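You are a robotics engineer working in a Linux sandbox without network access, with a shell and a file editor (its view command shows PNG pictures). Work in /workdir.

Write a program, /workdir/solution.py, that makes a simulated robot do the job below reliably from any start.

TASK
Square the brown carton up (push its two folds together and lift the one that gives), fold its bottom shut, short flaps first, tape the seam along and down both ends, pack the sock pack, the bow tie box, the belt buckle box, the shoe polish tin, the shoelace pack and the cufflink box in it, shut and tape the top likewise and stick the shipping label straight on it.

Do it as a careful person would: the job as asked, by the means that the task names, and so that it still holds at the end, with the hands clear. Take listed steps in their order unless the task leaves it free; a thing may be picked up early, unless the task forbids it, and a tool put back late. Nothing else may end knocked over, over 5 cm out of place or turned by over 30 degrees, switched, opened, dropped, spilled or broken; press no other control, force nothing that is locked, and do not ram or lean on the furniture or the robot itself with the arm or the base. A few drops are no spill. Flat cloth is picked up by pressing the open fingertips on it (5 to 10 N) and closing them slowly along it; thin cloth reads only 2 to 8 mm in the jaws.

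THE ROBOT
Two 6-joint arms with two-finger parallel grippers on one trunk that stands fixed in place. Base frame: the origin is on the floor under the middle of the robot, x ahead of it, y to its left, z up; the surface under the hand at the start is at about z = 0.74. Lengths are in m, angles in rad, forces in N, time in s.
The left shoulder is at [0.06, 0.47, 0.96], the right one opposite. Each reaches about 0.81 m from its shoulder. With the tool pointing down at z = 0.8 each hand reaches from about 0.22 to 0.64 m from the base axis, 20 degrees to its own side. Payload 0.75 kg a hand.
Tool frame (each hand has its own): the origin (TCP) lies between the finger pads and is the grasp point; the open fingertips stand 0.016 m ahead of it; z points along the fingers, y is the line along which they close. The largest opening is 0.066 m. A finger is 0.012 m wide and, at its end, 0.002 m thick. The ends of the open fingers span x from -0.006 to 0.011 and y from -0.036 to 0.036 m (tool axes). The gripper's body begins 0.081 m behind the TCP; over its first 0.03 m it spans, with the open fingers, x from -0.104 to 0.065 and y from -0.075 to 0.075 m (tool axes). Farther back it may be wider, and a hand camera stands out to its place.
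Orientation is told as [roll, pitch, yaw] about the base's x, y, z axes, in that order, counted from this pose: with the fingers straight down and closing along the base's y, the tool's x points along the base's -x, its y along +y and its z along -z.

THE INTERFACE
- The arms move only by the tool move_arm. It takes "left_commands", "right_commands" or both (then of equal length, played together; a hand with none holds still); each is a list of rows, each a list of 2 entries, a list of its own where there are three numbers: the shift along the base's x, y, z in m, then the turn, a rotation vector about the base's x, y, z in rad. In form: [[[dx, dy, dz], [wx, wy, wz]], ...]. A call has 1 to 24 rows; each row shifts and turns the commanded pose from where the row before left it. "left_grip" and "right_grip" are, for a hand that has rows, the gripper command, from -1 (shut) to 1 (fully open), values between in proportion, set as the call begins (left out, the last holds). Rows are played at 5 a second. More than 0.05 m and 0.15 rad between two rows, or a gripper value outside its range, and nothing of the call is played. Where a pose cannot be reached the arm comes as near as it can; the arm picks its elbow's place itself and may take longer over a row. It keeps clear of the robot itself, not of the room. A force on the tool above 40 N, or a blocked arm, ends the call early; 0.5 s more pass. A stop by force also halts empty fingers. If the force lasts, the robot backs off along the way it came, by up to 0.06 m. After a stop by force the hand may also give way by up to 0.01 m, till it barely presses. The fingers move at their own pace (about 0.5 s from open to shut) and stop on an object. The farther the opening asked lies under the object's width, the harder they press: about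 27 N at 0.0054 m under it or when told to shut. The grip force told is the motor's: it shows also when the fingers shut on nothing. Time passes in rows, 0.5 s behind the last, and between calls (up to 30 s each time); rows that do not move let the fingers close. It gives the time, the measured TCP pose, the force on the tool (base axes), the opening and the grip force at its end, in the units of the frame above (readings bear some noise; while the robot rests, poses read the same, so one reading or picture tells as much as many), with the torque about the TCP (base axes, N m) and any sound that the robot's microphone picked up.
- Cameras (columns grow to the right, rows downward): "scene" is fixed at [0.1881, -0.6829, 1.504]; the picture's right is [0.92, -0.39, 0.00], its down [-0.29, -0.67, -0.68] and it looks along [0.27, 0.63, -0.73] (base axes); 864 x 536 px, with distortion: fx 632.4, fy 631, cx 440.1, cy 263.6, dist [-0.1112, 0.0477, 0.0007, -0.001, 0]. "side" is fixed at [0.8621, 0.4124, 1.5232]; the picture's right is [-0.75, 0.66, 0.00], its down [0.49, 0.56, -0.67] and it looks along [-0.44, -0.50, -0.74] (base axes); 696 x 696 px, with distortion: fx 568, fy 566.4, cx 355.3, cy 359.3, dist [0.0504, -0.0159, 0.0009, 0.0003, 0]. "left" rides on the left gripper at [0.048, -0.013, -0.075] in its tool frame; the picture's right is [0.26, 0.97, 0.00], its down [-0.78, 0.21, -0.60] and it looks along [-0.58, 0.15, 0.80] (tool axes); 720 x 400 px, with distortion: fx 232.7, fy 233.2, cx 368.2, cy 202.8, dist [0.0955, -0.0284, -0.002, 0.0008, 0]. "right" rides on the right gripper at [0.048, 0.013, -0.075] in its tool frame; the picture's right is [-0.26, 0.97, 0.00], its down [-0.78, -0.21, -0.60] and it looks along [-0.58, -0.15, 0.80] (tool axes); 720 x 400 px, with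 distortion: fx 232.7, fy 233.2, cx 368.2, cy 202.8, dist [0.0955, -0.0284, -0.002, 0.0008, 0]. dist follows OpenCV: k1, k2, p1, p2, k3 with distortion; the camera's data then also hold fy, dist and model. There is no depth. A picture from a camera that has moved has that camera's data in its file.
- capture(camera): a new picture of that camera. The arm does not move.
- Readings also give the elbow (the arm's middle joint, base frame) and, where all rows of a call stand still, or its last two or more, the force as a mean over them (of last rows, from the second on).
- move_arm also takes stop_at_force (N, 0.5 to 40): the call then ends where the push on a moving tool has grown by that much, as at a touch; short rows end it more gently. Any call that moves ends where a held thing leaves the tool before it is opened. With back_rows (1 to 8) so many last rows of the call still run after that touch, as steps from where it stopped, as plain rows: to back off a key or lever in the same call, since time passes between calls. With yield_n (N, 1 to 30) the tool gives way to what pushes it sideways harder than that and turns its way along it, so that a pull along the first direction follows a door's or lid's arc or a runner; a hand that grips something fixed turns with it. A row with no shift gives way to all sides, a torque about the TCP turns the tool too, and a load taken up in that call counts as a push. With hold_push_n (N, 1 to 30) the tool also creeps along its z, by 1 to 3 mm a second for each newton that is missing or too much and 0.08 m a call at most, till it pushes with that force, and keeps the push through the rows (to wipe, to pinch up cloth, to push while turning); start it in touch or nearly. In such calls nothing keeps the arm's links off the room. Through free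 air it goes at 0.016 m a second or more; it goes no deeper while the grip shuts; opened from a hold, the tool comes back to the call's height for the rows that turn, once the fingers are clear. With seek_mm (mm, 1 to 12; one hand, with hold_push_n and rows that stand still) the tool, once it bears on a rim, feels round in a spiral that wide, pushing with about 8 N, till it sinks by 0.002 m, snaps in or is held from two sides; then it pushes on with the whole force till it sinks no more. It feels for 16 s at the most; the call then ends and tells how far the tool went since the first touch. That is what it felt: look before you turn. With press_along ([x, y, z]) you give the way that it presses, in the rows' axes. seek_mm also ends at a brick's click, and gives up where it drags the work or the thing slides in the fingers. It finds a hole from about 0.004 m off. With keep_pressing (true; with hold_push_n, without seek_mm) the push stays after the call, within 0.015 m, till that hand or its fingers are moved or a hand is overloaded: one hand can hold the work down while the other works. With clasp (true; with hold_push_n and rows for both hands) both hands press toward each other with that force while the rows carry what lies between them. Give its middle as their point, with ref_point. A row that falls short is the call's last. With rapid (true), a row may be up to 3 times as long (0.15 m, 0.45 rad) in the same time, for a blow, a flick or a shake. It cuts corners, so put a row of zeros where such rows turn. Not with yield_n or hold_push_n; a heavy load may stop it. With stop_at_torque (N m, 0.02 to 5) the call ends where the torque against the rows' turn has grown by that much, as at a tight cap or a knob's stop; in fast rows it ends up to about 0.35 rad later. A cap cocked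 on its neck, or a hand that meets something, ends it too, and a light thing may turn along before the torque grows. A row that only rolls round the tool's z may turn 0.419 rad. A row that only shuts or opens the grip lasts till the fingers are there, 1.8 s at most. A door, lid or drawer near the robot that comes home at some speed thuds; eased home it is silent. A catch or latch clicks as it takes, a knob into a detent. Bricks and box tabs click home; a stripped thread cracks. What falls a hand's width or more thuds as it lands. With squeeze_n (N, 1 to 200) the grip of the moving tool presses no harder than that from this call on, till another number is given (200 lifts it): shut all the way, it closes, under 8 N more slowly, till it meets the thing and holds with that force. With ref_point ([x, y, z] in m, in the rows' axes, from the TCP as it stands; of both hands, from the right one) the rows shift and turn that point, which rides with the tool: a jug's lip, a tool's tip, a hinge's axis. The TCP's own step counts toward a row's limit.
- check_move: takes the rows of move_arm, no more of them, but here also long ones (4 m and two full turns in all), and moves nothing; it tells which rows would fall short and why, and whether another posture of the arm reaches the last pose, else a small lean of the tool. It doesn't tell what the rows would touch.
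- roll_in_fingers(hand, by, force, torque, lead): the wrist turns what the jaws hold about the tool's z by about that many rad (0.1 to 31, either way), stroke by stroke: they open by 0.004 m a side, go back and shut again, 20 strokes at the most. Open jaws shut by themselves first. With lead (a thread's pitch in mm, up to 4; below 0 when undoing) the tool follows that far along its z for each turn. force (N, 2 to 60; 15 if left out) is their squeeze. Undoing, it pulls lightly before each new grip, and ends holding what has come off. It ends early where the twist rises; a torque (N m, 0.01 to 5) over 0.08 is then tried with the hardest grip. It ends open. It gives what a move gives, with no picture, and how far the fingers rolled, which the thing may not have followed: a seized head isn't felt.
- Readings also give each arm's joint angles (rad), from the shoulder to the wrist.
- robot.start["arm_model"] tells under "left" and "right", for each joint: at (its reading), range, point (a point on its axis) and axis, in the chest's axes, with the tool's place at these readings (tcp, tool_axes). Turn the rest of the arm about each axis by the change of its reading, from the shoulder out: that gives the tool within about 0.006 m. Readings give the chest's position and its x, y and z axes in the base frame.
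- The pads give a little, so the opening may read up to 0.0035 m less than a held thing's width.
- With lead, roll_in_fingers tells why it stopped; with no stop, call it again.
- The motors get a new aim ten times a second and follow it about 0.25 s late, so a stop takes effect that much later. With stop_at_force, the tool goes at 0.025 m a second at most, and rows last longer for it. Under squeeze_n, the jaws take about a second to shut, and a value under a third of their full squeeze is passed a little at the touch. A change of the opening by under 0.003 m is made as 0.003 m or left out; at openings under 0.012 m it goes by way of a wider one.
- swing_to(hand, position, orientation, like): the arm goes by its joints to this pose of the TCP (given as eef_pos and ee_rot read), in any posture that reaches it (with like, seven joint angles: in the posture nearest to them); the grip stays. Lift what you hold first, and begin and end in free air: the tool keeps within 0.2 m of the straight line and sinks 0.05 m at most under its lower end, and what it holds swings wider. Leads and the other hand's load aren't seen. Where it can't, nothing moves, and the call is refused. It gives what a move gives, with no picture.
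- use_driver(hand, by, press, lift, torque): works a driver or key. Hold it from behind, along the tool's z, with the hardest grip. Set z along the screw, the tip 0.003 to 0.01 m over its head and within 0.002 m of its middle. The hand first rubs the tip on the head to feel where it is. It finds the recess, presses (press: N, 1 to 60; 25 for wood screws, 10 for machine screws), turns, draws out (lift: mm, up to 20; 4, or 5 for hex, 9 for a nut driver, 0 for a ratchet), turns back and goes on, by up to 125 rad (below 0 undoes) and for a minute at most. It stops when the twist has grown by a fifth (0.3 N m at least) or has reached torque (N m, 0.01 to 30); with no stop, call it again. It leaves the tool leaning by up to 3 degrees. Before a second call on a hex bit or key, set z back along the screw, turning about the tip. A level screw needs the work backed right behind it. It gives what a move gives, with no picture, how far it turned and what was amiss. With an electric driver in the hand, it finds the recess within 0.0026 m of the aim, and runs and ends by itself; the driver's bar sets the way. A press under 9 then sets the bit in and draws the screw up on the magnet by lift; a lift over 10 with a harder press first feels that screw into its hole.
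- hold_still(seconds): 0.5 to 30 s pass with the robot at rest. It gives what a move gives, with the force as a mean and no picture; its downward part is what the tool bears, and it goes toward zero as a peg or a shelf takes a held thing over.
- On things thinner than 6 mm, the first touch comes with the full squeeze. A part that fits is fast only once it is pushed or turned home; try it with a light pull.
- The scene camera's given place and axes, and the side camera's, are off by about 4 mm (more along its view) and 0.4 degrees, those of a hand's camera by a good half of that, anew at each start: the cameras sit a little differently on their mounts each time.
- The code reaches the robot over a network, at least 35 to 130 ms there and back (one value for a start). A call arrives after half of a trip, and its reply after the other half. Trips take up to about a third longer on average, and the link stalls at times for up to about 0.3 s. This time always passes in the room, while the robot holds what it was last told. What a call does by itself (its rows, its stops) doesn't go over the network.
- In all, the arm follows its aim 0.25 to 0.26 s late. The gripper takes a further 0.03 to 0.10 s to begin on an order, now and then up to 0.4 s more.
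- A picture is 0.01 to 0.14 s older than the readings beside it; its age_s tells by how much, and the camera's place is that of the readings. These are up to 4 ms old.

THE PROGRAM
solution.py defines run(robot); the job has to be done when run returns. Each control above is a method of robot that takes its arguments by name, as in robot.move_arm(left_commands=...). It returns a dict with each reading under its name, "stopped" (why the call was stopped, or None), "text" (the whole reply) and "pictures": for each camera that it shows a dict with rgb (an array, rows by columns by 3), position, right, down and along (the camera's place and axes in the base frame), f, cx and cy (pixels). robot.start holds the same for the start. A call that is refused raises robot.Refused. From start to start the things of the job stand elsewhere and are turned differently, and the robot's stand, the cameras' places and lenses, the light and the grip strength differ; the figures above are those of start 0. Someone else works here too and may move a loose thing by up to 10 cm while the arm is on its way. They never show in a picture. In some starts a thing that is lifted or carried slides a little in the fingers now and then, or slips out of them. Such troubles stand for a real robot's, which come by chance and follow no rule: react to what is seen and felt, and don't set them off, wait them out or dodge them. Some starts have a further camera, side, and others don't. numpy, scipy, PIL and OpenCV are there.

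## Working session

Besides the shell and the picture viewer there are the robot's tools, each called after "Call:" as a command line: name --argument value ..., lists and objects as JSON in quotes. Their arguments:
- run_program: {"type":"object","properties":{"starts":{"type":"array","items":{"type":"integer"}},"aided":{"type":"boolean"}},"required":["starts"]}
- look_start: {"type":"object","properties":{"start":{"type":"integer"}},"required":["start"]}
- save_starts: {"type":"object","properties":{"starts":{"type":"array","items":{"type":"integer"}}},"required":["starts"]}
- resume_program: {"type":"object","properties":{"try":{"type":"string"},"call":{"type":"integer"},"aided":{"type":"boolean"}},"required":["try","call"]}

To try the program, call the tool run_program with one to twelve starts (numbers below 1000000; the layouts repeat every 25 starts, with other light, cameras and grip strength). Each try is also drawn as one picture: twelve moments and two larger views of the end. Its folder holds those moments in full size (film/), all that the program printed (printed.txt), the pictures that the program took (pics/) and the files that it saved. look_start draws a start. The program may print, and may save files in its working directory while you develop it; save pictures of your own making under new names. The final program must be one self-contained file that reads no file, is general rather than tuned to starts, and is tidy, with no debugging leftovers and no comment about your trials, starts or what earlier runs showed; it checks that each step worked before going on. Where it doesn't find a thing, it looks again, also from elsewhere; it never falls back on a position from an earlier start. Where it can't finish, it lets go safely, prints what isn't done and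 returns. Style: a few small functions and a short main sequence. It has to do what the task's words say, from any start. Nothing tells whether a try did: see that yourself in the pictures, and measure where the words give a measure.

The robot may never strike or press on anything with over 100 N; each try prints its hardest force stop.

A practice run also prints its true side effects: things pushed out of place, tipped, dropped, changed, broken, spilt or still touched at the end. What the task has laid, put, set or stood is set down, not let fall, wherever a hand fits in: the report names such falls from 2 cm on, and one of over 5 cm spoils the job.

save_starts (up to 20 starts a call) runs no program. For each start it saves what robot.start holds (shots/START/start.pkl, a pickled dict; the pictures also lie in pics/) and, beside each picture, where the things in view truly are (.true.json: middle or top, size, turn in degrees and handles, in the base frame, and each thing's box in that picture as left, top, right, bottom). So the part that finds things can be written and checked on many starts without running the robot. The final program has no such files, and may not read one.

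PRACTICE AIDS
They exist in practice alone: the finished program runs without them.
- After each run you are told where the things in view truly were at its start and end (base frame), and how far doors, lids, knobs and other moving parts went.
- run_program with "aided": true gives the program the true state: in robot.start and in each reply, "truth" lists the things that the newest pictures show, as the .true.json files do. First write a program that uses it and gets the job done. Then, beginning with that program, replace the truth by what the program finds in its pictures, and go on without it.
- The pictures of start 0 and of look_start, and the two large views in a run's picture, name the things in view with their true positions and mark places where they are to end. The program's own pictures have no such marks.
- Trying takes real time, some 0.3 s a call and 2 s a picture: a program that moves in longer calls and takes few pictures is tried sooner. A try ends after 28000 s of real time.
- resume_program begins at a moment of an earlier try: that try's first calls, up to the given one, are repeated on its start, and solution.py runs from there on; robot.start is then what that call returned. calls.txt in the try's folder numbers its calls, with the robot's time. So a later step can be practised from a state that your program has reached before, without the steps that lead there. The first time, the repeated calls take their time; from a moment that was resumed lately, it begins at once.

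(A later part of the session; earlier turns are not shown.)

```bash
cd /workdir; cat src/a_geometry.py src/b_arm.py src/c_plan.py
```

```text
"""Set up a folding carton, tape its bottom, pack it, tape its top and label it.

Poses are pairs (position, axes) in the base frame, solids are triples (middle, axes, half sizes), and a place is
x, y and a heading on the table. Both arms and the cameras are first calibrated on the flat carton's outline.
"""
import contextlib
import copy
import cv2
import numpy as np
from scipy import ndimage
from scipy.optimize import least_squares, minimize
from scipy.spatial.transform import Rotation
SECTION='Geometry'
X,Y,Z=np.eye(3); NO_PUSH=np.zeros(3); DOWN=np.diag([-1.,1,-1]); TABLE=0.74; rad=np.radians
class Trouble(Exception):
    """Something that keeps a step from being done."""
class Unreachable(Trouble):
    """A pose or a way that an arm cannot take."""
def rx(a): c,s=np.cos(a),np.sin(a); return np.array([[1,0,0],[0,c,-s],[0,s,c]])
def ry(a): c,s=np.cos(a),np.sin(a); return np.array([[c,0,s],[0,1,0],[-s,0,c]])
def rz(a): c,s=np.cos(a),np.sin(a); return np.array([[c,-s,0],[s,c,0],[0,0,1]])
def rv(vector): return Rotation.from_rotvec(vector).as_matrix()
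def turn_of(M): return Rotation.from_matrix(M).as_rotvec()
def norm(v): return np.linalg.norm(v,axis=-1)
def unit(v): return np.asarray(v,float)/norm(v)
def ramp(x,zero,one): return np.clip((x-zero)/(one-zero),0,1)
def wrap(angle,period=2*np.pi): return (angle+period/2)%period-period/2
def spot(place,height=0): return np.array([place[0],place[1],TABLE+height])
def tool(z,y):
    """Axes with the given z and a y as near as may be to the given one."""
    z=unit(z); y=unit(y-z*np.dot(y,z)); return np.column_stack([np.cross(y,z),y,z])
def up(pose,height): return pose[0]+Z*height,pose[1]
def block(low,high): return np.add(low,high)/2,np.eye(3),np.subtract(high,low)/2
def corners(solid): return solid[0]+CORNERS*solid[2]@solid[1].T
def stack(solids): return tuple(np.array(part) for part in zip(*solids))
def gaps(spheres,stacked):
    """Distance of each sphere (x, y, z, radius) from each of the stacked solids."""
    middles,axes,halves=stacked; out=np.abs(np.einsum('sbi,bij->sbj',spheres[:,None,:3]-middles,axes))-halves
    return norm(np.maximum(out,0))+np.minimum(out.max(2),0)-spheres[:,3:]
def footing(solid,others):
    """Distance of a solid's footprint from some upright solids."""
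    grid=np.array([[x,y,0] for x in np.linspace(-1,1,5) for y in np.linspace(-1,1,5)]); points=spot(solid[0],0.003)+grid*solid[2]@solid[1].T
    return gaps(np.column_stack([points,np.zeros(len(points))]),stack(others)).min()
SECTION='The arms'
SIDE={'left':-1,'right':1}; UPPER_ARM=np.array([0.05955,0,0.3]); FOREARM=0.3; WRIST=0.1997; FLANGE=np.array([[0,0,1.],[0,1,0],[-1,0,0]])
LOW=np.array([-3.054,-1.815,0.035,-3.054,-1.833,-3.054]); HIGH=np.array([3.054,1.222,3.107,3.054,2.199,3.054])
PARK=np.array([-1.3,-0.6,2.35,0,0.7,0])
NOTE='How far each joint trails its aim through friction (rad) and gives under load (rad per N m).'
FRICTION=np.array([5.,13,10,5,3,7])*0.001; GIVE=np.array([12.5,6,4,13,7,20])*0.001; MOST_BIAS=GIVE*[5,6,4,1.5,2,0.5]
def shoulder(hand): return np.array([0.06,-0.47*SIDE[hand],0.96])
def chain(hand,q):
    """The tool's pose, and a point on each joint's axis with that axis."""
    side=SIDE[hand]; base=shoulder(hand); A=rz(side*q[0]); B=A@ry(q[1]); C=B@ry(q[2]-np.pi/2); D=C@rx(side*q[3]); E=D@ry(q[4]); F=E@rx(side*q[5])
    elbow=base+B@UPPER_ARM; wrist=elbow+C[:,0]*FOREARM; axes=[side*A[:,2],A[:,1],B[:,1],side*C[:,0],D[:,1],side*E[:,0]]
    return wrist+F[:,0]*WRIST,F@FLANGE,np.array([base,base,elbow,wrist,wrist,wrist]),np.array(axes)
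def inverse(hand,p,M,near):
    """The joints for a tool pose, with the wrist flipped the way that is nearer to `near`."""
    side=SIDE[hand]; wrist=p-M[:,2]*WRIST-shoulder(hand); upper=norm(UPPER_ARM); far=min(norm(wrist),upper+FOREARM-0.0001)
    crook=np.arctan2(UPPER_ARM[0],UPPER_ARM[2]); inner=np.arccos(np.clip((upper**2+far**2-FOREARM**2)/(2*upper*far),-1,1))
    yaw=np.arctan2(wrist[1],wrist[0]); lift=np.arctan2(norm(wrist[:2]),wrist[2])-inner-crook
    elbow=np.pi-np.arccos((upper**2+FOREARM**2-far**2)/(2*upper*FOREARM))+crook
    W=(rz(yaw)@ry(lift+elbow-np.pi/2)).T@M@FLANGE.T; bend=np.arccos(np.clip(W[0,0],-1,1))
    both=[np.array([side*yaw,lift,elbow,side*np.arctan2(k*W[1,0],-k*W[2,0]),k*bend,side*np.arctan2(k*W[0,1],k*W[0,2])]) for k in (1,-1)]
    return min(both,key=lambda q:np.abs(q-near).sum())
def told_pose(reply,hand): return np.array(reply[hand+'_eef_pos']),Rotation.from_euler('xyz',reply[hand+'_ee_rot']).as_matrix()@DOWN
class Arm:
    """One soft arm: where it is meant to be (q), how it is off (errors), and what it holds and pushes with."""
    def __init__(s,name,reply):
        s.name=name; s.errors=np.zeros(18); s.grip=1; s.halt(reply); s.let_go()
    def read(s,reply): return inverse(s.name,*told_pose(reply,s.name),np.delete(reply[s.name+'_joint angles'],2))
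    def halt(s,reply):
        """Take up from wherever the arm has been stopped."""
        s.q=s.read(reply); s.sent=told_pose(reply,s.name); s.in_step=False; s.way=np.zeros(6); s.pushed=NO_PUSH; s.relax()
    def relax(s): s.push=NO_PUSH; s.give=np.zeros(3); s.bias=np.zeros(6)
    def let_go(s): s.held=np.zeros((0,4)); s.lever=np.zeros(3); s.load=np.zeros(3),0
    def pose(s,q=None,errors=None):
        """The tool's true pose; the errors are the joints' offsets and the shoulder's shift and turn."""
        errors=s.errors if errors is None else errors; p,M=chain(s.name,(s.q if q is None else q)+errors[:6])[:2]; base=shoulder(s.name); B=rv(errors[9:12])
        return base+B@(p-base)+errors[6:9],B@M
    def solve(s,pose,near):
        base=shoulder(s.name); B=rv(s.errors[9:12]).T
        q=inverse(s.name,base+B@(pose[0]-s.errors[6:9]-base),B@pose[1],near+s.errors[:6])-s.errors[:6]
        if (q<LOW+0.03).any() or (q>HIGH-0.03).any() or q[2]<0.5: raise Unreachable(f'the {s.name} hand cannot reach {pose[0].round(2)}')
        return q
    def follow(s,pose,last):
        """Joints for a pose close by; where the wrist is straight they give up a little of its turn."""
        try:
            q=s.solve(pose,last)
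            if np.abs(q-last).max()<0.3: return q
        except Unreachable:
            if abs(last[4])>0.3: raise
        q=last
        for _ in range(7):
            p,M=s.pose(q); points,axes=chain(s.name,q+s.errors[:6])[2:]; miss=pose[0]-p; twist=turn_of(pose[1]@M.T)
            J=np.vstack([np.cross(axes,p-points).T*1000,axes.T*60,np.eye(6)*3])
            q=np.clip(q+np.linalg.lstsq(J,np.r_[miss*1000,twist*60,(last-q)*3],rcond=None)[0],LOW+0.03,HIGH-0.03)
        if norm(miss)>0.002 or norm(twist)>0.06: raise Unreachable(f'the {s.name} hand cannot pass {pose[0].round(2)}')
        return q
    def track(s,poses,step=0.03,q=None):
        """Joints along straight lines through the poses."""
        q=s.q if q is None else q; path=[]
        for (p,M),goal in zip([s.pose(q)]+poses,poses):
            shift=goal[0]-p; turn=turn_of(goal[1]@M.T); n=int(max(norm(shift)/step,norm(turn)/0.1))+1
            for k in range(1,n+1): q=s.follow((p+shift*k/n,rv(turn*k/n)@M),q); path.append(q)
        return path
    def sweep(s,goal): return list(np.linspace(s.q,goal,int(np.abs(goal-s.q).max()/0.1)+2)[1:])
    def aim(s,q,part=1):
        """The pose to command so that the arm comes to q in spite of friction, weight and its push."""
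        s.way=np.clip(s.way+(q-s.q)/0.002,-1,1); s.q=q; p,M,points,axes=chain(s.name,q); force=s.pushed*(1-part)+s.push*part
        if part==1: s.pushed=s.push
        def torque(at,force): return np.cross(axes,p+M@at-points)@force
        lead=torque(-0.1*Z,Z)*[0,0.055,0,0.16,0.12,0]+GIVE*(torque(s.load[0],Z*s.load[1])+torque(s.lever,force))
        return chain(s.name,np.clip(q+FRICTION*s.way+s.bias+lead,LOW+0.005,HIGH-0.005))[:2]
class Rig:
    """The robot with both its arms. Moves take each hand's way under that hand's name."""
    def __init__(s,robot):
        s.robot=robot; s.reply=robot.start; s.arms={hand:Arm(hand,s.reply) for hand in SIDE}; s.left,s.right=s.arms.values(); s.scene_errors=np.zeros(6)
    def call(s,name,**arguments):
        s.reply=getattr(s.robot,name)(**arguments); return s.reply
    def other(s,arm): return s.left if arm is s.right else s.right
    def at(s,arm): return arm.pose(arm.read(s.reply))
    def width(s,arm): return s.reply[arm.name+'_width']
    def wait(s,seconds): s.call('hold_still',seconds=seconds)
    def play(s,**paths):
        """Go through lists of joints; tells whether nothing stopped the arms."""
        n=max(map(len,paths.values())); rows={hand:[] for hand in paths}
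        for k in range(n):
            steps={}
            for hand,path in paths.items():
                arm=s.arms[hand]; p,M=arm.aim(path[min(k,len(path)-1)],(k+1)/n); steps[hand]=np.array([p-arm.sent[0],turn_of(M@arm.sent[1].T)]); arm.sent=p,M
            parts=int(max((norm(step)/[0.049,0.148]).max() for step in steps.values()))+1
            for hand,step in steps.items(): rows[hand]+=[(step/parts).tolist()]*parts
        for k in range(0,len(rows[hand]),24):
            reply=s.call('move_arm',**{hand+'_commands':rows[hand][k:k+24] for hand in paths},**{hand+'_grip':s.arms[hand].grip for hand in paths})
            if reply['stopped'] or 'out of reach' in reply['text']:
                for hand in paths: s.arms[hand].halt(reply)
                return False
        return True
    def grip(s,arm,grip):
        """Move the fingers and return their opening."""
        arm.grip=grip; s.play(**{arm.name:[arm.q]*5}); return s.width(arm)
    def go(s,step=0.015,**ways):
        """Go straight to a pose, or through a list of poses."""
        return s.play(**{hand:s.arms[hand].track(way if isinstance(way,list) else [way],step) for hand,way in ways.items()})
    def settle(s,*arms,within=0.002):
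        """Make up for what the resting arms are off."""
        for _ in range(3):
            todo={}
            for arm in arms:
                lag=arm.q-arm.read(s.reply); (p,M),(p_now,M_now)=arm.pose(),s.at(arm); big=np.abs(lag)>0.0015
                if norm(p-p_now)>within or norm(turn_of(M@M_now.T))>5*within:
                    arm.bias+=np.clip(lag,-0.03,0.03)*big; arm.way=np.where(big&(arm.way*lag<0),0.7*np.sign(lag),arm.way); todo[arm.name]=[arm.q]
            if not todo or not s.play(**todo): return
    def servo(s,**ways):
        """Go through lists of steps (pose, push, normal), a call each, making up for what the soft joints have lagged.
        Where a normal is given the hand keeps its push along it and finds its own place."""
        for steps in zip(*ways.values()):
            steps={s.arms[hand]:step for hand,step in zip(ways,steps)}
            for arm,step in steps.items(): arm.push=step[1]
            if not s.go(0.012,**{arm.name:(step[0][0]+arm.give,step[0][1]) for arm,step in steps.items()}): return False
            for arm,((p,M),_,*normals) in steps.items():
                p_now,M_now=s.at(arm)
                for normal in normals:
                    arm.give=np.clip(arm.give+normal*(normal@(p_now-p-arm.give+(M_now-M)@arm.lever)),-0.02,0.02); arm.q=arm.follow((p+arm.give,M),arm.q)
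                lag=arm.q-arm.read(s.reply); arm.bias=np.clip(arm.bias+0.7*lag*(np.abs(lag)>0.0015),-MOST_BIAS,MOST_BIAS)
        return True
    def steer(s,**ways):
        """Servo through poses in free air."""
        return s.servo(**{hand:[(pose,NO_PUSH) for pose in way] for hand,way in ways.items()})
    def swing(s,arm,q):
        """Let the robot itself take an arm to these joints, which also brings the commanded pose back in step."""
        before=arm.q; p,M=arm.aim(q); angles=Rotation.from_matrix(M@DOWN.T).as_euler('xyz')
        try: reply=s.call('swing_to',hand=arm.name,position=p.tolist(),orientation=angles.tolist(),like=np.insert(q,2,0).tolist())
        except s.robot.Refused: arm.q=before; return s.play(**{arm.name:arm.sweep(q)})
        arm.sent=p,M; arm.in_step=True
        if reply['stopped']: arm.halt(reply)
        return arm.in_step
    def slew(s,arm,goal):
        """Straight move of the joints; rows cannot pass a straight wrist, so that stretch is swung."""
        path=arm.sweep(goal); least=0.12 if min(arm.q[4],goal[4])>0.12 else 0.3
        while path:
            bent=[abs(q[4])>least for q in path]
            if bent[0] and abs(arm.q[4])>least and arm.in_step: n=(bent+[False]).index(False); fine=s.play(**{arm.name:path[:n]})
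            else: n=min((bent+[True]).index(True)+1,len(path),10); fine=s.swing(arm,path[n-1])
            if not fine: return False
            if np.abs(arm.read(s.reply)-arm.q).max()>0.5 and abs(arm.q[4])>0.12: arm.halt(s.reply); return False
            path=path[n:]
        return True
    def shoot(s,name): return View(s,name,s.robot.capture(camera=name)['pictures'][name])
SECTION='Ways through free air'
NOTE='Spheres (x, y, z, radius) that cover a finger and the rest of the hand, in tool axes.'
FINGER=np.array([[.002,.002,.012,.005],[.001,.005,-.002,.010],[0,.008,-.02,.016],[.012,.011,-.043,.016],[-.012,.011,-.043,.016],[0,.01,-.065,.021]])
PALM=np.array([[0,y,-.086,.023] for y in (-.058,-.03,0,.03,.058)]+[[0,0,-.115,.04],[0,.03,-.115,.028],[0,-.03,-.115,.028],[0,0,-.16,.035],[0,0,-.2,.042],[-.094,0,-.112,.033],[-.055,0,-.125,.02],[.055,0,-.08,.016],[.04,0,-.095,.016]])
FINGERTIPS=np.array([[x,y,0.016] for x in (-0.004,0.007) for y in (-0.002,0.002)]); TIP=FINGERTIPS.mean(0)
NOTE="The layer of things on the table, what stands behind it, and the robot's own deck."
ROOM=[block([-1,-2,0],[2,2,.82]),block([.69,-2,0],[2,2,1.06]),block([-.5,-.62,0],[.16,.62,.83])]
WRISTS=np.array([[0,0,1.5,*wrist] for wrist in [(0,1,0),(0,-1,0),(2,-1,-2),(2,1,-2),(-2,1,2),(-2,-1,2),(3,1,0),(-3,1,0),(2,1,2),(-2,1,-2)]])
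def poke(point,normal,M):
    """Pose in which the shut fingertips, turned as M, touch a point of a face."""
    return point-M@TIP-normal*((FINGERTIPS-TIP)@M.T@normal).min(),M
def attitude(spin,across,along):
    """Axes of a hand that points down, spun by some degrees and slanted by two slopes."""
    return tool([across,along,-1],rz(rad(spin))@Y)
def raised(arm,pose,height):
    """A pose above the given one, leant towards the shoulder if the arm needs that."""
    axis=unit(np.cross(pose[0]-shoulder(arm.name),Z))
    for lean in np.arange(0,0.7,0.1):
        p,M=pose[0]+Z*height,rv(axis*lean)@pose[1]
        if norm(p-M[:,2]*WRIST-shoulder(arm.name))<0.58: break
    return p,M
def body(arm,q,grip=None):
    """Spheres that cover the arm, its hand and what the hand holds."""
    p,M,points,_=chain(arm.name,q+arm.errors[:6]); finger=FINGER+[0,0.0165*((arm.grip if grip is None else grip)+1),0,0]
    hand=np.vstack([finger,finger*[1,-1,1,1],PALM,arm.held]); links=np.vstack([np.linspace(points[2],points[3],7)[:-1],np.linspace(points[2],points[0],7)[1:4]])
    return np.vstack([np.column_stack([p+hand[:,:3]@M.T,hand[:,3]]),np.column_stack([links,np.full(len(links),0.042)])])
def room_for(arm,pose,stacked,grip):
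    """How far the arm keeps from the solids at a pose, less a little if its elbow or wrist is nearly straight."""
    for near in WRISTS[:3]:
        try: q=arm.solve(pose,near)
        except Unreachable: continue
        return min(gaps(body(arm,q,grip),stacked).min(),0.012)-0.01*ramp(q[2],0.9,0.5)-0.01*ramp(abs(q[4]),0.5,0.1)
    return -1
def join(start,goal,clear):
    """Grow a random tree of clear joint moves from either end until the two meet."""
    trees=[[[start]],[[goal]]]; chance=np.random.default_rng(0); low=LOW+[1.6,.7,.55,.05,2.2 if min(start[4],goal[4])>0 else .05,.05]
    for k in range(1500):
        q=start+(goal-start)*chance.random()+chance.normal([0,-.25,0,0,0,0],np.array([.3,.35,.3,.5,.5,.5])*(1+k/300)); q=np.clip(q,low,HIGH-[1,.05,.3,.05,.05,.05])
        near=min(trees[k%2],key=lambda way:np.abs(way[-1]-q).sum()); q=near[-1]+(q-near[-1])*min(1,chance.uniform(0.15,1.5)/np.abs(q-near[-1]).max())
        if clear(near[-1],q):
            trees[k%2].append(near+[q]); far=min(trees[1-k%2],key=lambda way:np.abs(way[-1]-q).sum())
            if clear(q,far[-1]): return (near+[q]+far[::-1])[::1-2*(k%2)]
    raise Unreachable('there is no free way for the arm')
def route(arm,goal,other,solids):
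    """Corners of a joint path to the goal that keeps clear of the solids and of the other arm."""
    stacked=stack(ROOM+solids); them=body(other,other.q)
    def room(q):
        mine=body(arm,q); return np.append(gaps(mine,stacked).min(0),(norm(mine[:,None,:3]-them[:,:3])-mine[:,3:]-them[:,3]).min()-0.015)
    ends=[(q,room(q)) for q in (arm.q,goal)]
    def free(q): return (room(q)>=np.min([np.minimum(0.025,there-0.004+0.03*np.abs(q-end).max()) for end,there in ends],0)).all()
    def clear(a,b):
        n=int(np.abs((b-a)*[1,1,1,.5,.6,.35]).max()/0.035)+1
        return all(free(a+(b-a)*k/n) for k in sorted(range(1,n+1),key=lambda k:-(k&-k)))
    if clear(arm.q,goal): return [goal]
    way=join(arm.q,goal,clear)
    for _ in range(2):
        rest=[q for a,b in zip(way,way[1:]) for q in ((a+b)/2,b)]; way=way[:1]
        while rest:
            k=next(k for k in reversed(range(len(rest))) if k==0 or clear(way[-1],rest[k])); way.append(rest[k]); rest=rest[k+1:]
    return way[1:]
def posture(arm,poses,fits=lambda path:True):
    """Joints for the first of the poses from which all of them can be followed."""
    seen=[]; paths=[]; trouble=Unreachable(f'the {arm.name} arm has no fit posture')
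    for near in WRISTS:
        try:
            q=arm.solve(poses[0],near)
            if not any(np.allclose(q,other) for other in seen): seen.append(q); paths.append(np.array([q]+arm.track(poses[1:],q=q)))
        except Unreachable as why: trouble=why
    paths=list(filter(fits,paths))
    if not paths: raise trouble
    return min(paths,key=lambda path:np.abs(np.diff(path,axis=0)).sum()+0.3*np.abs(path[0]-arm.q).sum()+0.5*np.abs(path[:,3]).max())[0]
def travel(rig,arm,goal,solids,grip=None):
    """Bring an arm through free air to some joints, or to the start of a list of poses."""
    q=posture(arm,goal) if isinstance(goal,list) else goal; arm.relax()
    if grip is not None and grip!=arm.grip: rig.grip(arm,grip)
    for _ in range(4):
        if np.allclose(arm.q,q) or all(rig.slew(arm,corner) for corner in route(arm,q,rig.other(arm),solids)): return
    raise Unreachable(f'the {arm.name} arm is held up on its way')
```

```bash
cd /workdir; cat src/d_vision.py src/e_things.py
```

```text
SECTION='Seeing'
NOTE="Paints: hue and its spread (degrees), then the ranges of saturation and of brightness against the table's."
CARD=(32,10,0.2,1.1,0.12,9); BLUE=(212,8,0.3,1.1,0.12,9); ORANGE=(33,7,0.53,1.1,0.12,9); WHITE=(0,180,-1,0.14,1.03,9); DARK=(0,180,-1,1.1,-1,0.5)
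LIGHT=(0,180,-1,0.2,0.7,9); PRINT='grey print on a light ground'
def balance(rgb):
    """A picture's colours against those of the grey table."""
    picture=cv2.GaussianBlur(rgb.astype(np.float32),(0,0),0.7)+2; some=picture[::4,::4].reshape(-1,3); red,green,blue=np.log(some).T
    grey=some[(np.abs(red-blue-0.08)<0.25)&(np.abs(red+blue-2*green)<0.16)&(some[:,1]>70)]
    return picture/(np.median(grey[grey[:,1]>=np.percentile(grey[:,1],60)],0) if len(grey)>100 else np.float32([150,146,137]))
class View:
    """A picture, and where its camera was once the errors of the arm and of the mount are allowed for."""
    def __init__(s,rig,name,picture):
        s.name=name; s.colour=balance(picture['rgb']); s.maps={}; s.size=np.array(s.colour.shape[1::-1])
        s.focus=np.array([picture['f'],picture.get('fy',picture['f'])]); s.centre=np.array([picture['cx'],picture['cy']]); s.dist=np.array(picture.get('dist',[0]*5),float)
        s.mount=np.array(picture['position']),tool(picture['along'],np.array(picture['down'])); s.arm=rig.arms.get(name)
        if s.arm: p,M=told_pose(rig.reply,name); s.q=s.arm.read(rig.reply); s.mount=(s.mount[0]-p)@M,M.T@s.mount[1]
        s.correct(s.arm.errors if s.arm else rig.scene_errors); s.heed=np.ones(s.size[::-1],np.float32)
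    def correct(s,errors):
        p,M=s.arm.pose(s.q,errors) if s.arm else (np.zeros(3),np.eye(3))
        s.position=p+M@(s.mount[0]+errors[-6:-3]); s.axes=M@rv(errors[-3:])@s.mount[1]; return s
    def project(s,points):
        local=(np.atleast_2d(points)-s.position)@s.axes; x,y=local[:,:2].T/local[:,2]; k1,k2,p1,p2,k3=s.dist; r=np.minimum(x*x+y*y,3); g=1+k1*r+k2*r*r+k3*r**3
        return np.column_stack([x*g+2*p1*x*y+p2*(r+2*x*x),y*g+p1*(r+2*y*y)+2*p2*x*y])*s.focus+s.centre
    def sees(s,points):
        ahead=(points-s.position)@s.axes[:,2]>0.02; return ahead&(np.abs(s.project(points)-s.size/2)<s.size/2-4).all(1)
    def rays(s,pixels):
        flat=((pixels-s.centre)/s.focus).reshape(-1,1,2); flat=cv2.undistortPointsIter(flat,np.eye(3),s.dist,None,None,(3,30,1e-8))[:,0]
        return np.column_stack([flat,np.ones(len(flat))])@s.axes.T
    def sample(s,picture,points): return ndimage.map_coordinates(picture,s.project(points).T[::-1],order=1)
    def hsv(s):
        """Hue, saturation, and brightness against that of the table near by."""
        if 'hsv' not in s.maps:
            hue,saturation,value=cv2.split(cv2.cvtColor(s.colour,cv2.COLOR_RGB2HSV)); grey=(saturation<0.12)&(value>0.55); level=np.ones_like(value)
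            for limit in (0.45,0.2,0.12,0.08):
                weight=(grey&(np.abs(value/level-1)<limit))[::4,::4].astype(np.float32); blur=[ndimage.gaussian_filter(part,14) for part in (weight*value[::4,::4],weight)]
                level=cv2.resize((blur[0]+0.01)/(blur[1]+0.01),value.shape[::-1])
            s.maps['hsv']=hue,saturation,value/level
        return s.maps['hsv']
    def likeness(s,paint):
        """How much each pixel speaks for (up to 1) or against (down to -1) a paint; the dark robot says nothing."""
        if paint not in s.maps:
            hue,saturation,value=s.hsv()
            def disc(size): return cv2.getStructuringElement(cv2.MORPH_ELLIPSE,[2*round(size*s.focus[0]/max(s.position[2]-TABLE,0.1)/2)+3]*2)
            def closed(picture,size): return cv2.morphologyEx(picture,cv2.MORPH_CLOSE,disc(size))
            if paint==PRINT:
                ground=closed(value,0.005); plain=cv2.erode(ramp(saturation,0.2,0.14)*ramp(value,0.25,0.35),np.ones((5,5)))
                ink=(ground-value)*ramp(ground,0.8,0.9)*plain; like=closed(ramp(ink/np.maximum(cv2.dilate(ink,disc(0.03)),0.2),0.25,0.45),0.021)
            else:
                shade,spread,pale,deep,dim,bright=paint; like=ramp(np.abs(wrap(hue-shade,360)),spread+5,spread)*ramp(np.minimum(value-dim,bright-value),-0.03,0.03)
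                like=closed(like*ramp(np.minimum(saturation-pale,deep-saturation),-0.05,0.05),0.003)
            s.maps[paint]=(like-(1-like)*(1-(value<0.42)*ramp(saturation,0.35,0.25))).astype(np.float32)
        return s.maps[paint]
    def card_edges(s):
        """A map whose steps are the carton's outline, and where the robot hides that outline."""
        if 'edges' not in s.maps:
            red,green,blue=cv2.split(np.log(s.colour)); value=s.colour.max(2)
            card=ramp(red-blue,0.1,0.4)*ramp(np.abs(green-0.6*red-0.4*blue),0.22,0.14); dark=((value<0.42)&(card<0.6))|(value<0.16)
            s.maps['edges']=np.maximum(card,ramp(value,0.55,0.25)),cv2.dilate(cv2.morphologyEx(dark.astype(np.uint8),cv2.MORPH_OPEN,np.ones((7,7))),np.ones((5,5)))
        return s.maps['edges']
    def mask(s,hulls):
        """The picture of some convex hulls, and the slices of the whole picture that it covers."""
        shapes=[np.clip(s.project(points),-2000,2000) for points in hulls if ((points-s.position)@s.axes[:,2]).min()>0.01] or [np.full((3,2),-9.)]
        low=np.clip(np.vstack(shapes).min(0).astype(int)-1,0,s.size-1); high=np.clip(np.vstack(shapes).max(0).astype(int)+3,low+1,s.size); mask=np.zeros((high-low)[::-1],np.uint8)
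        for shape in shapes: cv2.fillConvexPoly(mask,cv2.convexHull(((shape-low)*16).astype(np.int32)),255,cv2.LINE_AA,4)
        return mask/np.float32(255),np.s_[low[1]:high[1],low[0]:high[0]]
    def ignore(s,solids):
        """From now on, leave out the pixels in which these solids show."""
        mask,window=s.mask(map(corners,solids)); s.heed=np.ones(s.size[::-1],np.float32); s.heed[window]-=mask
    def blobs(s,paint,height,least,most):
        """Where the patches of a paint with an area between least and most lie, if they are that high above the table."""
        _,_,stats,middles=cv2.connectedComponentsWithStats((s.likeness(paint)*s.heed>0.2).astype(np.uint8))
        rays=s.rays(np.nan_to_num(middles)); depth=(TABLE+height-s.position[2])/rays[:,2]; points=s.position+rays*depth[:,None]; area=stats[:,4]*(depth/s.focus[0])**2
        return list(points[(depth>0)&(area>least)&(area<most)&(points[:,0]>0.2)&(points[:,0]<0.8)&(np.abs(points[:,1])<0.75),:2][:20])
    def cover(s,paint,hulls):
        """Sum of a paint's likeness over the picture of some convex hulls, and the area of that picture."""
        mask,window=s.mask(hulls); like=s.likeness(paint)[window]*s.heed[window]*mask; return like.sum(),np.abs(like).sum()
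def drum(middle,radius,half): return np.array([[radius*np.cos(a),radius*np.sin(a),z] for a in np.arange(24)*np.pi/12 for z in (-half,half)])+middle
def agreement(views,parts):
    """How many more pixels speak for the parts (paint, hulls) than against them, and that as a share."""
    score,area=np.sum([view.cover(*part) for view in views for part in parts],0); return score,score/max(area,100)
def match(views,model,guesses,steps,keep=2):
    """The parameters near the best guesses at which a model's parts fit the views best, and how well they fit the clearest views."""
    def cost(x): return -agreement(views,model(x))[0]
    found=[minimize(cost,x,method='Nelder-Mead',options=dict(initial_simplex=np.vstack([x,x+np.diag(steps)]),xatol=0.04*min(steps),fatol=5,maxfev=60*len(x))) for x in sorted(map(np.array,guesses),key=cost)[:keep]]
    if not found: return None,-1
    x=min(found,key=lambda result:result.fun).x; return x,agreement(sorted(views,key=lambda view:agreement([view],model(x)))[-4:],model(x))[1]
def struck(view,pixels,solids):
    """Whether the rays through some pixels meet any of the solids."""
    rays=view.rays(pixels); hit=np.zeros(len(rays),bool)
    for middle,M,half in solids:
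        way=rays@M+1e-12; start=(view.position-middle)@M; enter=((-np.sign(way)*half-start)/way).max(1)
        hit|=(enter>0)&(enter<((np.sign(way)*half-start)/way).min(1))
    return hit
def points_on(solids,which,local):
    middles,axes,_=stack(solids); return middles[which]+np.einsum('nij,nj->ni',axes[which],local)
def outline(view,solids):
    """Points on the outline of some boards: which board, where on it, the pixel, and the outward normal."""
    samples=[]
    for k,(_,_,half) in enumerate(solids):
        for axis in (0,1):
            shares=np.linspace(-1,1,int(half[axis]/0.004)+2)[1:-1]
            samples+=[[k,*half*np.insert([a,b],axis,share),axis] for a in (-1.,1.) for b in (-1,1) for share in shares]
    samples=np.array(samples); samples=samples[view.sees(points_on(solids,samples[:,0].astype(int),samples[:,1:4]))]; which,local=samples[:,0].astype(int),samples[:,1:4]
    if not len(which): return which,local,np.zeros((0,2)),np.zeros((0,2))
    pixels=view.project(points_on(solids,which,local)); along=view.project(points_on(solids,which,local+0.001*np.eye(3)[samples[:,4].astype(int)]))-pixels
    normals=along[:,::-1]*[1,-1]/(norm(along)[:,None]+1e-9); ahead,behind=(struck(view,pixels+side*normals,solids) for side in (0.3,-0.3))
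    normals[ahead]*=-1; keep=(ahead!=behind)&~struck(view,pixels+4*normals,solids)
    return which[keep],local[keep],pixels[keep],normals[keep]
def seek_edges(view,pixels,normals,reach):
    """For each pixel: whether it is in sight, whether the card ends within reach along its normal, and where."""
    steps=np.arange(-reach-4,reach+5); line=(pixels[:,None]+steps[None,:,None]*normals[:,None]).transpose(2,0,1)[::-1]; card,hidden=view.card_edges()
    card=ndimage.map_coordinates(card,line,order=1,mode='nearest'); hidden=ndimage.map_coordinates(hidden,line,order=0,cval=1)
    fall=ndimage.correlate1d(card,[.25]*4+[0]+[-.25]*4)[:,4:-4]*(1-ndimage.maximum_filter1d(hidden,9)[:,4:-4]); best=(fall-0.25*np.abs(steps[4:-4])/reach).argmax(1)
    weight=np.maximum(-np.diff(card),0)*(np.abs(steps[:-1]+0.5-steps[best+4,None])<2.6); offset=weight@(steps[:-1]+0.5)/(weight.sum(1)+1e-6)
    return hidden[:,reach+4]==0,(fall[np.arange(len(best)),best]>0.5)&(weight.sum(1)>0.3),pixels+offset[:,None]*normals
def fit_outline(guess,sigma,model,reaches):
    """Fit a model, which gives boards and views, to the card's outline; also tells the share of the outline that agrees."""
    x=guess
    for reach in reaches:
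        solids,views=model(x); found=[]; in_sight=0
        for view in views:
            which,local,pixels,normals=outline(view,solids); seen,there,edges=seek_edges(view,pixels,normals,reach)
            found.append((which[there],local[there],edges[there],normals[there])); in_sight+=seen.sum()
        def misses(x):
            solids,views=model(x)
            return np.concatenate([((view.project(points_on(solids,which,local))-edges)*normals).sum(1) for view,(which,local,edges,normals) in zip(views,found)])
        def cost(x):
            miss=misses(x)/max(reach/4,0.8); return np.r_[0.5*np.sign(miss)*np.sqrt(np.log1p(miss**2)),(x-guess)/sigma]
        x=least_squares(cost,x,x_scale=sigma,max_nfev=12).x
    return x,(np.abs(misses(x))<2).sum()/max(in_sight,50)
def view_pose(arm,target,eye,roll):
    """Tool pose whose camera, at the eye, has the target a little above the fingers."""
    M=tool(target-eye,np.cross(Z,target-shoulder(arm.name)))@rz(roll)@ry(0.3); return eye-M@[0.048,0.013*SIDE[arm.name],-0.075],M
def look(rig,arm,target,stands,solids):
    """Views of a target from some stands (back, aside, above, roll), moved along the line of sight where need be."""
    ahead=unit((target-shoulder(arm.name))*[1,1,0]); views=[]
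    for back,aside,above,roll in stands:
        for more in (0,0.04,-0.04,0.08,-0.08,0.12,-0.12,0.16,0.2,0.25,0.3,0.35):
            eye=np.minimum(target-ahead*(back+more)+np.cross(Z,ahead)*aside+Z*above,[0.54,1,2])
            try:
                q=arm.solve(view_pose(arm,target,eye,roll),WRISTS[0])
                if q[2]>0.8 and gaps(body(arm,q),stack(ROOM+solids)).min()>0.02: travel(rig,arm,q,solids); views.append(rig.shoot(arm.name)); break
            except Unreachable: continue
    return views
SECTION='The things of the job'
LONG=0.24; SHORT=0.17; TALL=0.106; FLAP=0.085; BOARD=0.0035; FLAT=rad(2.2)
class Carton:
    """The carton, lying on a long wall or upright. Its place is that of the middle of its walls; its flaps are those at the
    end to be worked on, in degrees inward, and at the other end they stand straight until that end is sealed."""
    def __init__(s,place,upright=False,sealed=False,corner=np.pi/2):
        s.place=np.array(place,float); s.upright=upright; s.sealed=sealed; s.corner=corner; s.flaps=np.zeros(4)
    def rim(s): return TALL+(BOARD if s.sealed else FLAP+0.001)
    def at(s,point,M=np.eye(3)):
        """A pose given from the middle of the upper rim, with x across the seam and y along it."""
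        K=rz(s.place[2]); return spot(s.place,s.rim())+K@point,K@M
    def state(s): return np.r_[s.place,s.corner,rad(s.flaps)]
    def boards(s,state=None):
        """The four walls and the eight flaps as solids."""
        state=s.state() if state is None else state; K=rz(state[2])@ry(s.upright*np.pi/2); across=np.array([0,-np.cos(state[3]),np.sin(state[3])])*SHORT/2
        middle=spot(state,s.rim()-TALL/2 if s.upright else BOARD+across[2]); folds=[-across-Y*LONG/2,-across+Y*LONG/2,across+Y*LONG/2,across-Y*LONG/2]; boards=[]
        for k in range(4):
            a,b=folds[k],folds[(k+1)%4]; along=unit(b-a); inward=np.cross(X,along); wall=(a+b-inward*BOARD)/2; half=TALL/2-k%2*0.004
            boards.append((wall,X,along,[half,norm(b-a)/2,BOARD/2]))
            for end,angle in ((-1,state[4+k]),(1,s.sealed*np.pi/2)):
                out=end*X*np.cos(angle)+inward*np.sin(angle); boards.append((wall+end*half*X+out*FLAP/2,out,along,[FLAP/2,norm(b-a)/2-0.002-k%2*0.001,BOARD/2]))
        return [(middle+K@centre,K@np.column_stack([x,y,np.cross(x,y)]),np.array(half)) for centre,x,y,half in boards]
    def find(s,views,corner_range,flap_range):
        """Take the carton's state from the views and tell how much card that explains, or 0 if its outline does not fit.
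        The ranges tell by how many degrees its folds may have changed."""
        def parts(x): return [(CARD,list(map(corners,s.boards(np.r_[x,s.state()[len(x):]]))))]
        n=4 if corner_range>10 else 3
        guesses=[s.state()[:n]]+[np.r_[*s.place[:2],heading,s.corner][:n] for heading in s.place[2]+rad([-40,-20,20,40])]
        guesses+=[np.r_[xy,guess[2:]] for guess in guesses for view in views for xy in view.blobs(CARD,s.boards()[3][0][2]-TABLE,0.012,0.3)]
        for view in views: view.ignore([])
        state=np.r_[match(views,parts,guesses,[0.015,0.015,0.1,0.2][:n],1)[0],s.state()[n:]]
        for k in range(4,8):
            changes=np.arange(-1,1.1,0.25)*rad(flap_range); scores=[agreement(views,parts(state+np.eye(8)[k]*change))[0]-300*abs(change) for change in changes]
            state[k]+=changes[np.argmax(scores)]
        sigma=np.r_[0.02,0.02,0.1,rad([min(corner_range,8)]+[min(flap_range,8)]*4)]; state,share=fit_outline(state,sigma,lambda x:(s.boards(x),views),(20,12,7,4,3))
        if share<0.5: return 0
        s.place,s.corner,s.flaps=state[:3],state[3],np.degrees(state[4:]); return max(agreement(views,parts(state))[0],1)
class Thing:
    """Something that lies on the table and is known by the paints of its parts."""
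    place=None
    def frame(s,place=None):
        place=s.place if place is None else place; return spot(place),rz(place[2])
    def solids(s,place=None):
        p,K=s.frame(place); return [(p+K@middle,K,half) for middle,_,half in s.blocks]
    def painted(s,place):
        p,K=s.frame(place); return [(paint,[p+points@K.T for points in hulls]) for paint,hulls in s.parts]
    def fit(s,views,allowed):
        """The place that fits the views best, among the allowed ones, and how well."""
        spots={tuple((xy/0.02).round()):xy for view in views for xy in view.blobs(*s.patch) if allowed(xy)}; spots=sorted(spots.values(),key=lambda xy:-s.patch_score(views,xy))[:4]
        guesses=[(*xy,heading) for xy in spots for heading in s.headings]+([] if s.place is None else [s.place])
        if not guesses: return None,0
        place,_=match(views,s.painted,guesses,[0.005,0.005,0.1]); return match(views,s.painted,[place]+[(*place[:2],heading) for heading in s.headings],[0.003,0.003,0.1])
    def patch_score(s,views,xy): return agreement(views,[(s.patch[0],[drum(spot(xy,s.patch[1]),0.016,0)])])[0]
    def find(s,views,others,edge,reach=np.inf):
        """Take the thing's place from the views, if they show it beyond the table's edge and within reach of where it was."""
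        def allowed(xy): return edge+0.005<xy[0]<0.72 and (s.place is None or norm(xy-s.place[:2])<reach)
        for view in views: view.ignore(others)
        place,share=s.fit(views,allowed); found=share>0.3 and allowed(place[:2])
        if found: s.place=place
        return found
class Gun(Thing):
    """The tape gun. Its place is that of its roll, with x along the handle to the front; `roller` is from there."""
    name='tape gun'; home=None; patch=BLUE,0.053,0.001,0.008; headings=np.arange(0,6.2,0.26); roller=np.array([0.103,-0.059,0.029])
    parts=[(BLUE,[corners(block([-0.192,-0.036,0.013],[-0.062,-0.014,0.045]))]),(ORANGE,[drum(Z*0.029,0.0535,0.024)])]+[(BLUE,[drum(Z*0.053,0.037,0.001)])]*2
    blocks=[block([-x,-y,0],[x,y,0.056]) for x,y in ((0.054,0.022),(0.04,0.04),(0.022,0.054))]+[block([-0.195,-0.04,0],[-0.04,-0.01,0.047]),block([0.03,-0.072,0],[0.115,-0.03,0.058])]
class Label(Thing):
    """The label on its feeder. Its place is that of its middle, with x pointing away from its free end."""
    name='label'; skew=None; size=np.array([0.114,0.076]); height=0.075; patch=WHITE,height,0.002,0.012; headings=np.arange(0,6.2,0.35)
    blocks=[block([-0.034,-0.059,0],[0.086,0.059,height]),block([*-size/2,height-0.001],[*size/2,height+0.001])]
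    parts=[(DARK,[corners(blocks[0])])]+[(LIGHT,[corners(blocks[1])])]*2
class Good(Thing):
    """One of the things to pack, with the stack (row) that it goes on and how far the hand tilts to get it there."""
    def __init__(s,name,paint,size,row,tilt):
        s.name=name; s.paint=paint; s.row=row; s.tilt=rad(tilt); s.round='tin' in name; s.lay(size)
    def lay(s,size):
        """Take the thing to lie with this length, width and height."""
        s.size=np.array(size); s.blocks=[(Z*size[2]/2,np.eye(3),s.size/2)]; s.patch=s.paint,size[2],size[0]*size[1]/8,0.012
        hull=drum(Z*size[2]/2,size[0]/2,size[2]/2) if s.round else corners(s.blocks[0])
        s.parts=[(s.paint,[hull[1::2]*[0.75,0.52,1] if s.paint==PRINT else hull])]
        s.headings=[0] if s.round else np.arange(0,3.1,0.26)
    def take_width(s,width):
        """If the jaws have found it as wide as it should be high, it has tipped on to its side."""
        if abs(width-s.size[2])<0.004 and not s.round: s.lay(s.size[[0,2,1]])
def shopping_list():
    """The goods in the order in which they build two low stacks."""
    return [Good('bow tie box',(0,10,0.3,0.9,0.15,9),[0.085,0.048,0.026],-1,15),Good('sock pack',(186,12,0.22,0.9,0.15,9),[0.085,0.05,0.038],1,14),
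            Good('shoelace pack',(47,6,0.42,1.1,0.3,9),[0.075,0.034,0.02],-1,11),Good('belt buckle box',PRINT,[0.056,0.05,0.024],1,8),
            Good('cufflink box',(225,8,0.28,0.9,0.15,9),[0.05,0.044,0.03],-1,6),Good('shoe polish tin',(135,22,0.18,0.9,0.1,9),[0.053,0.053,0.022],1,5)]
```

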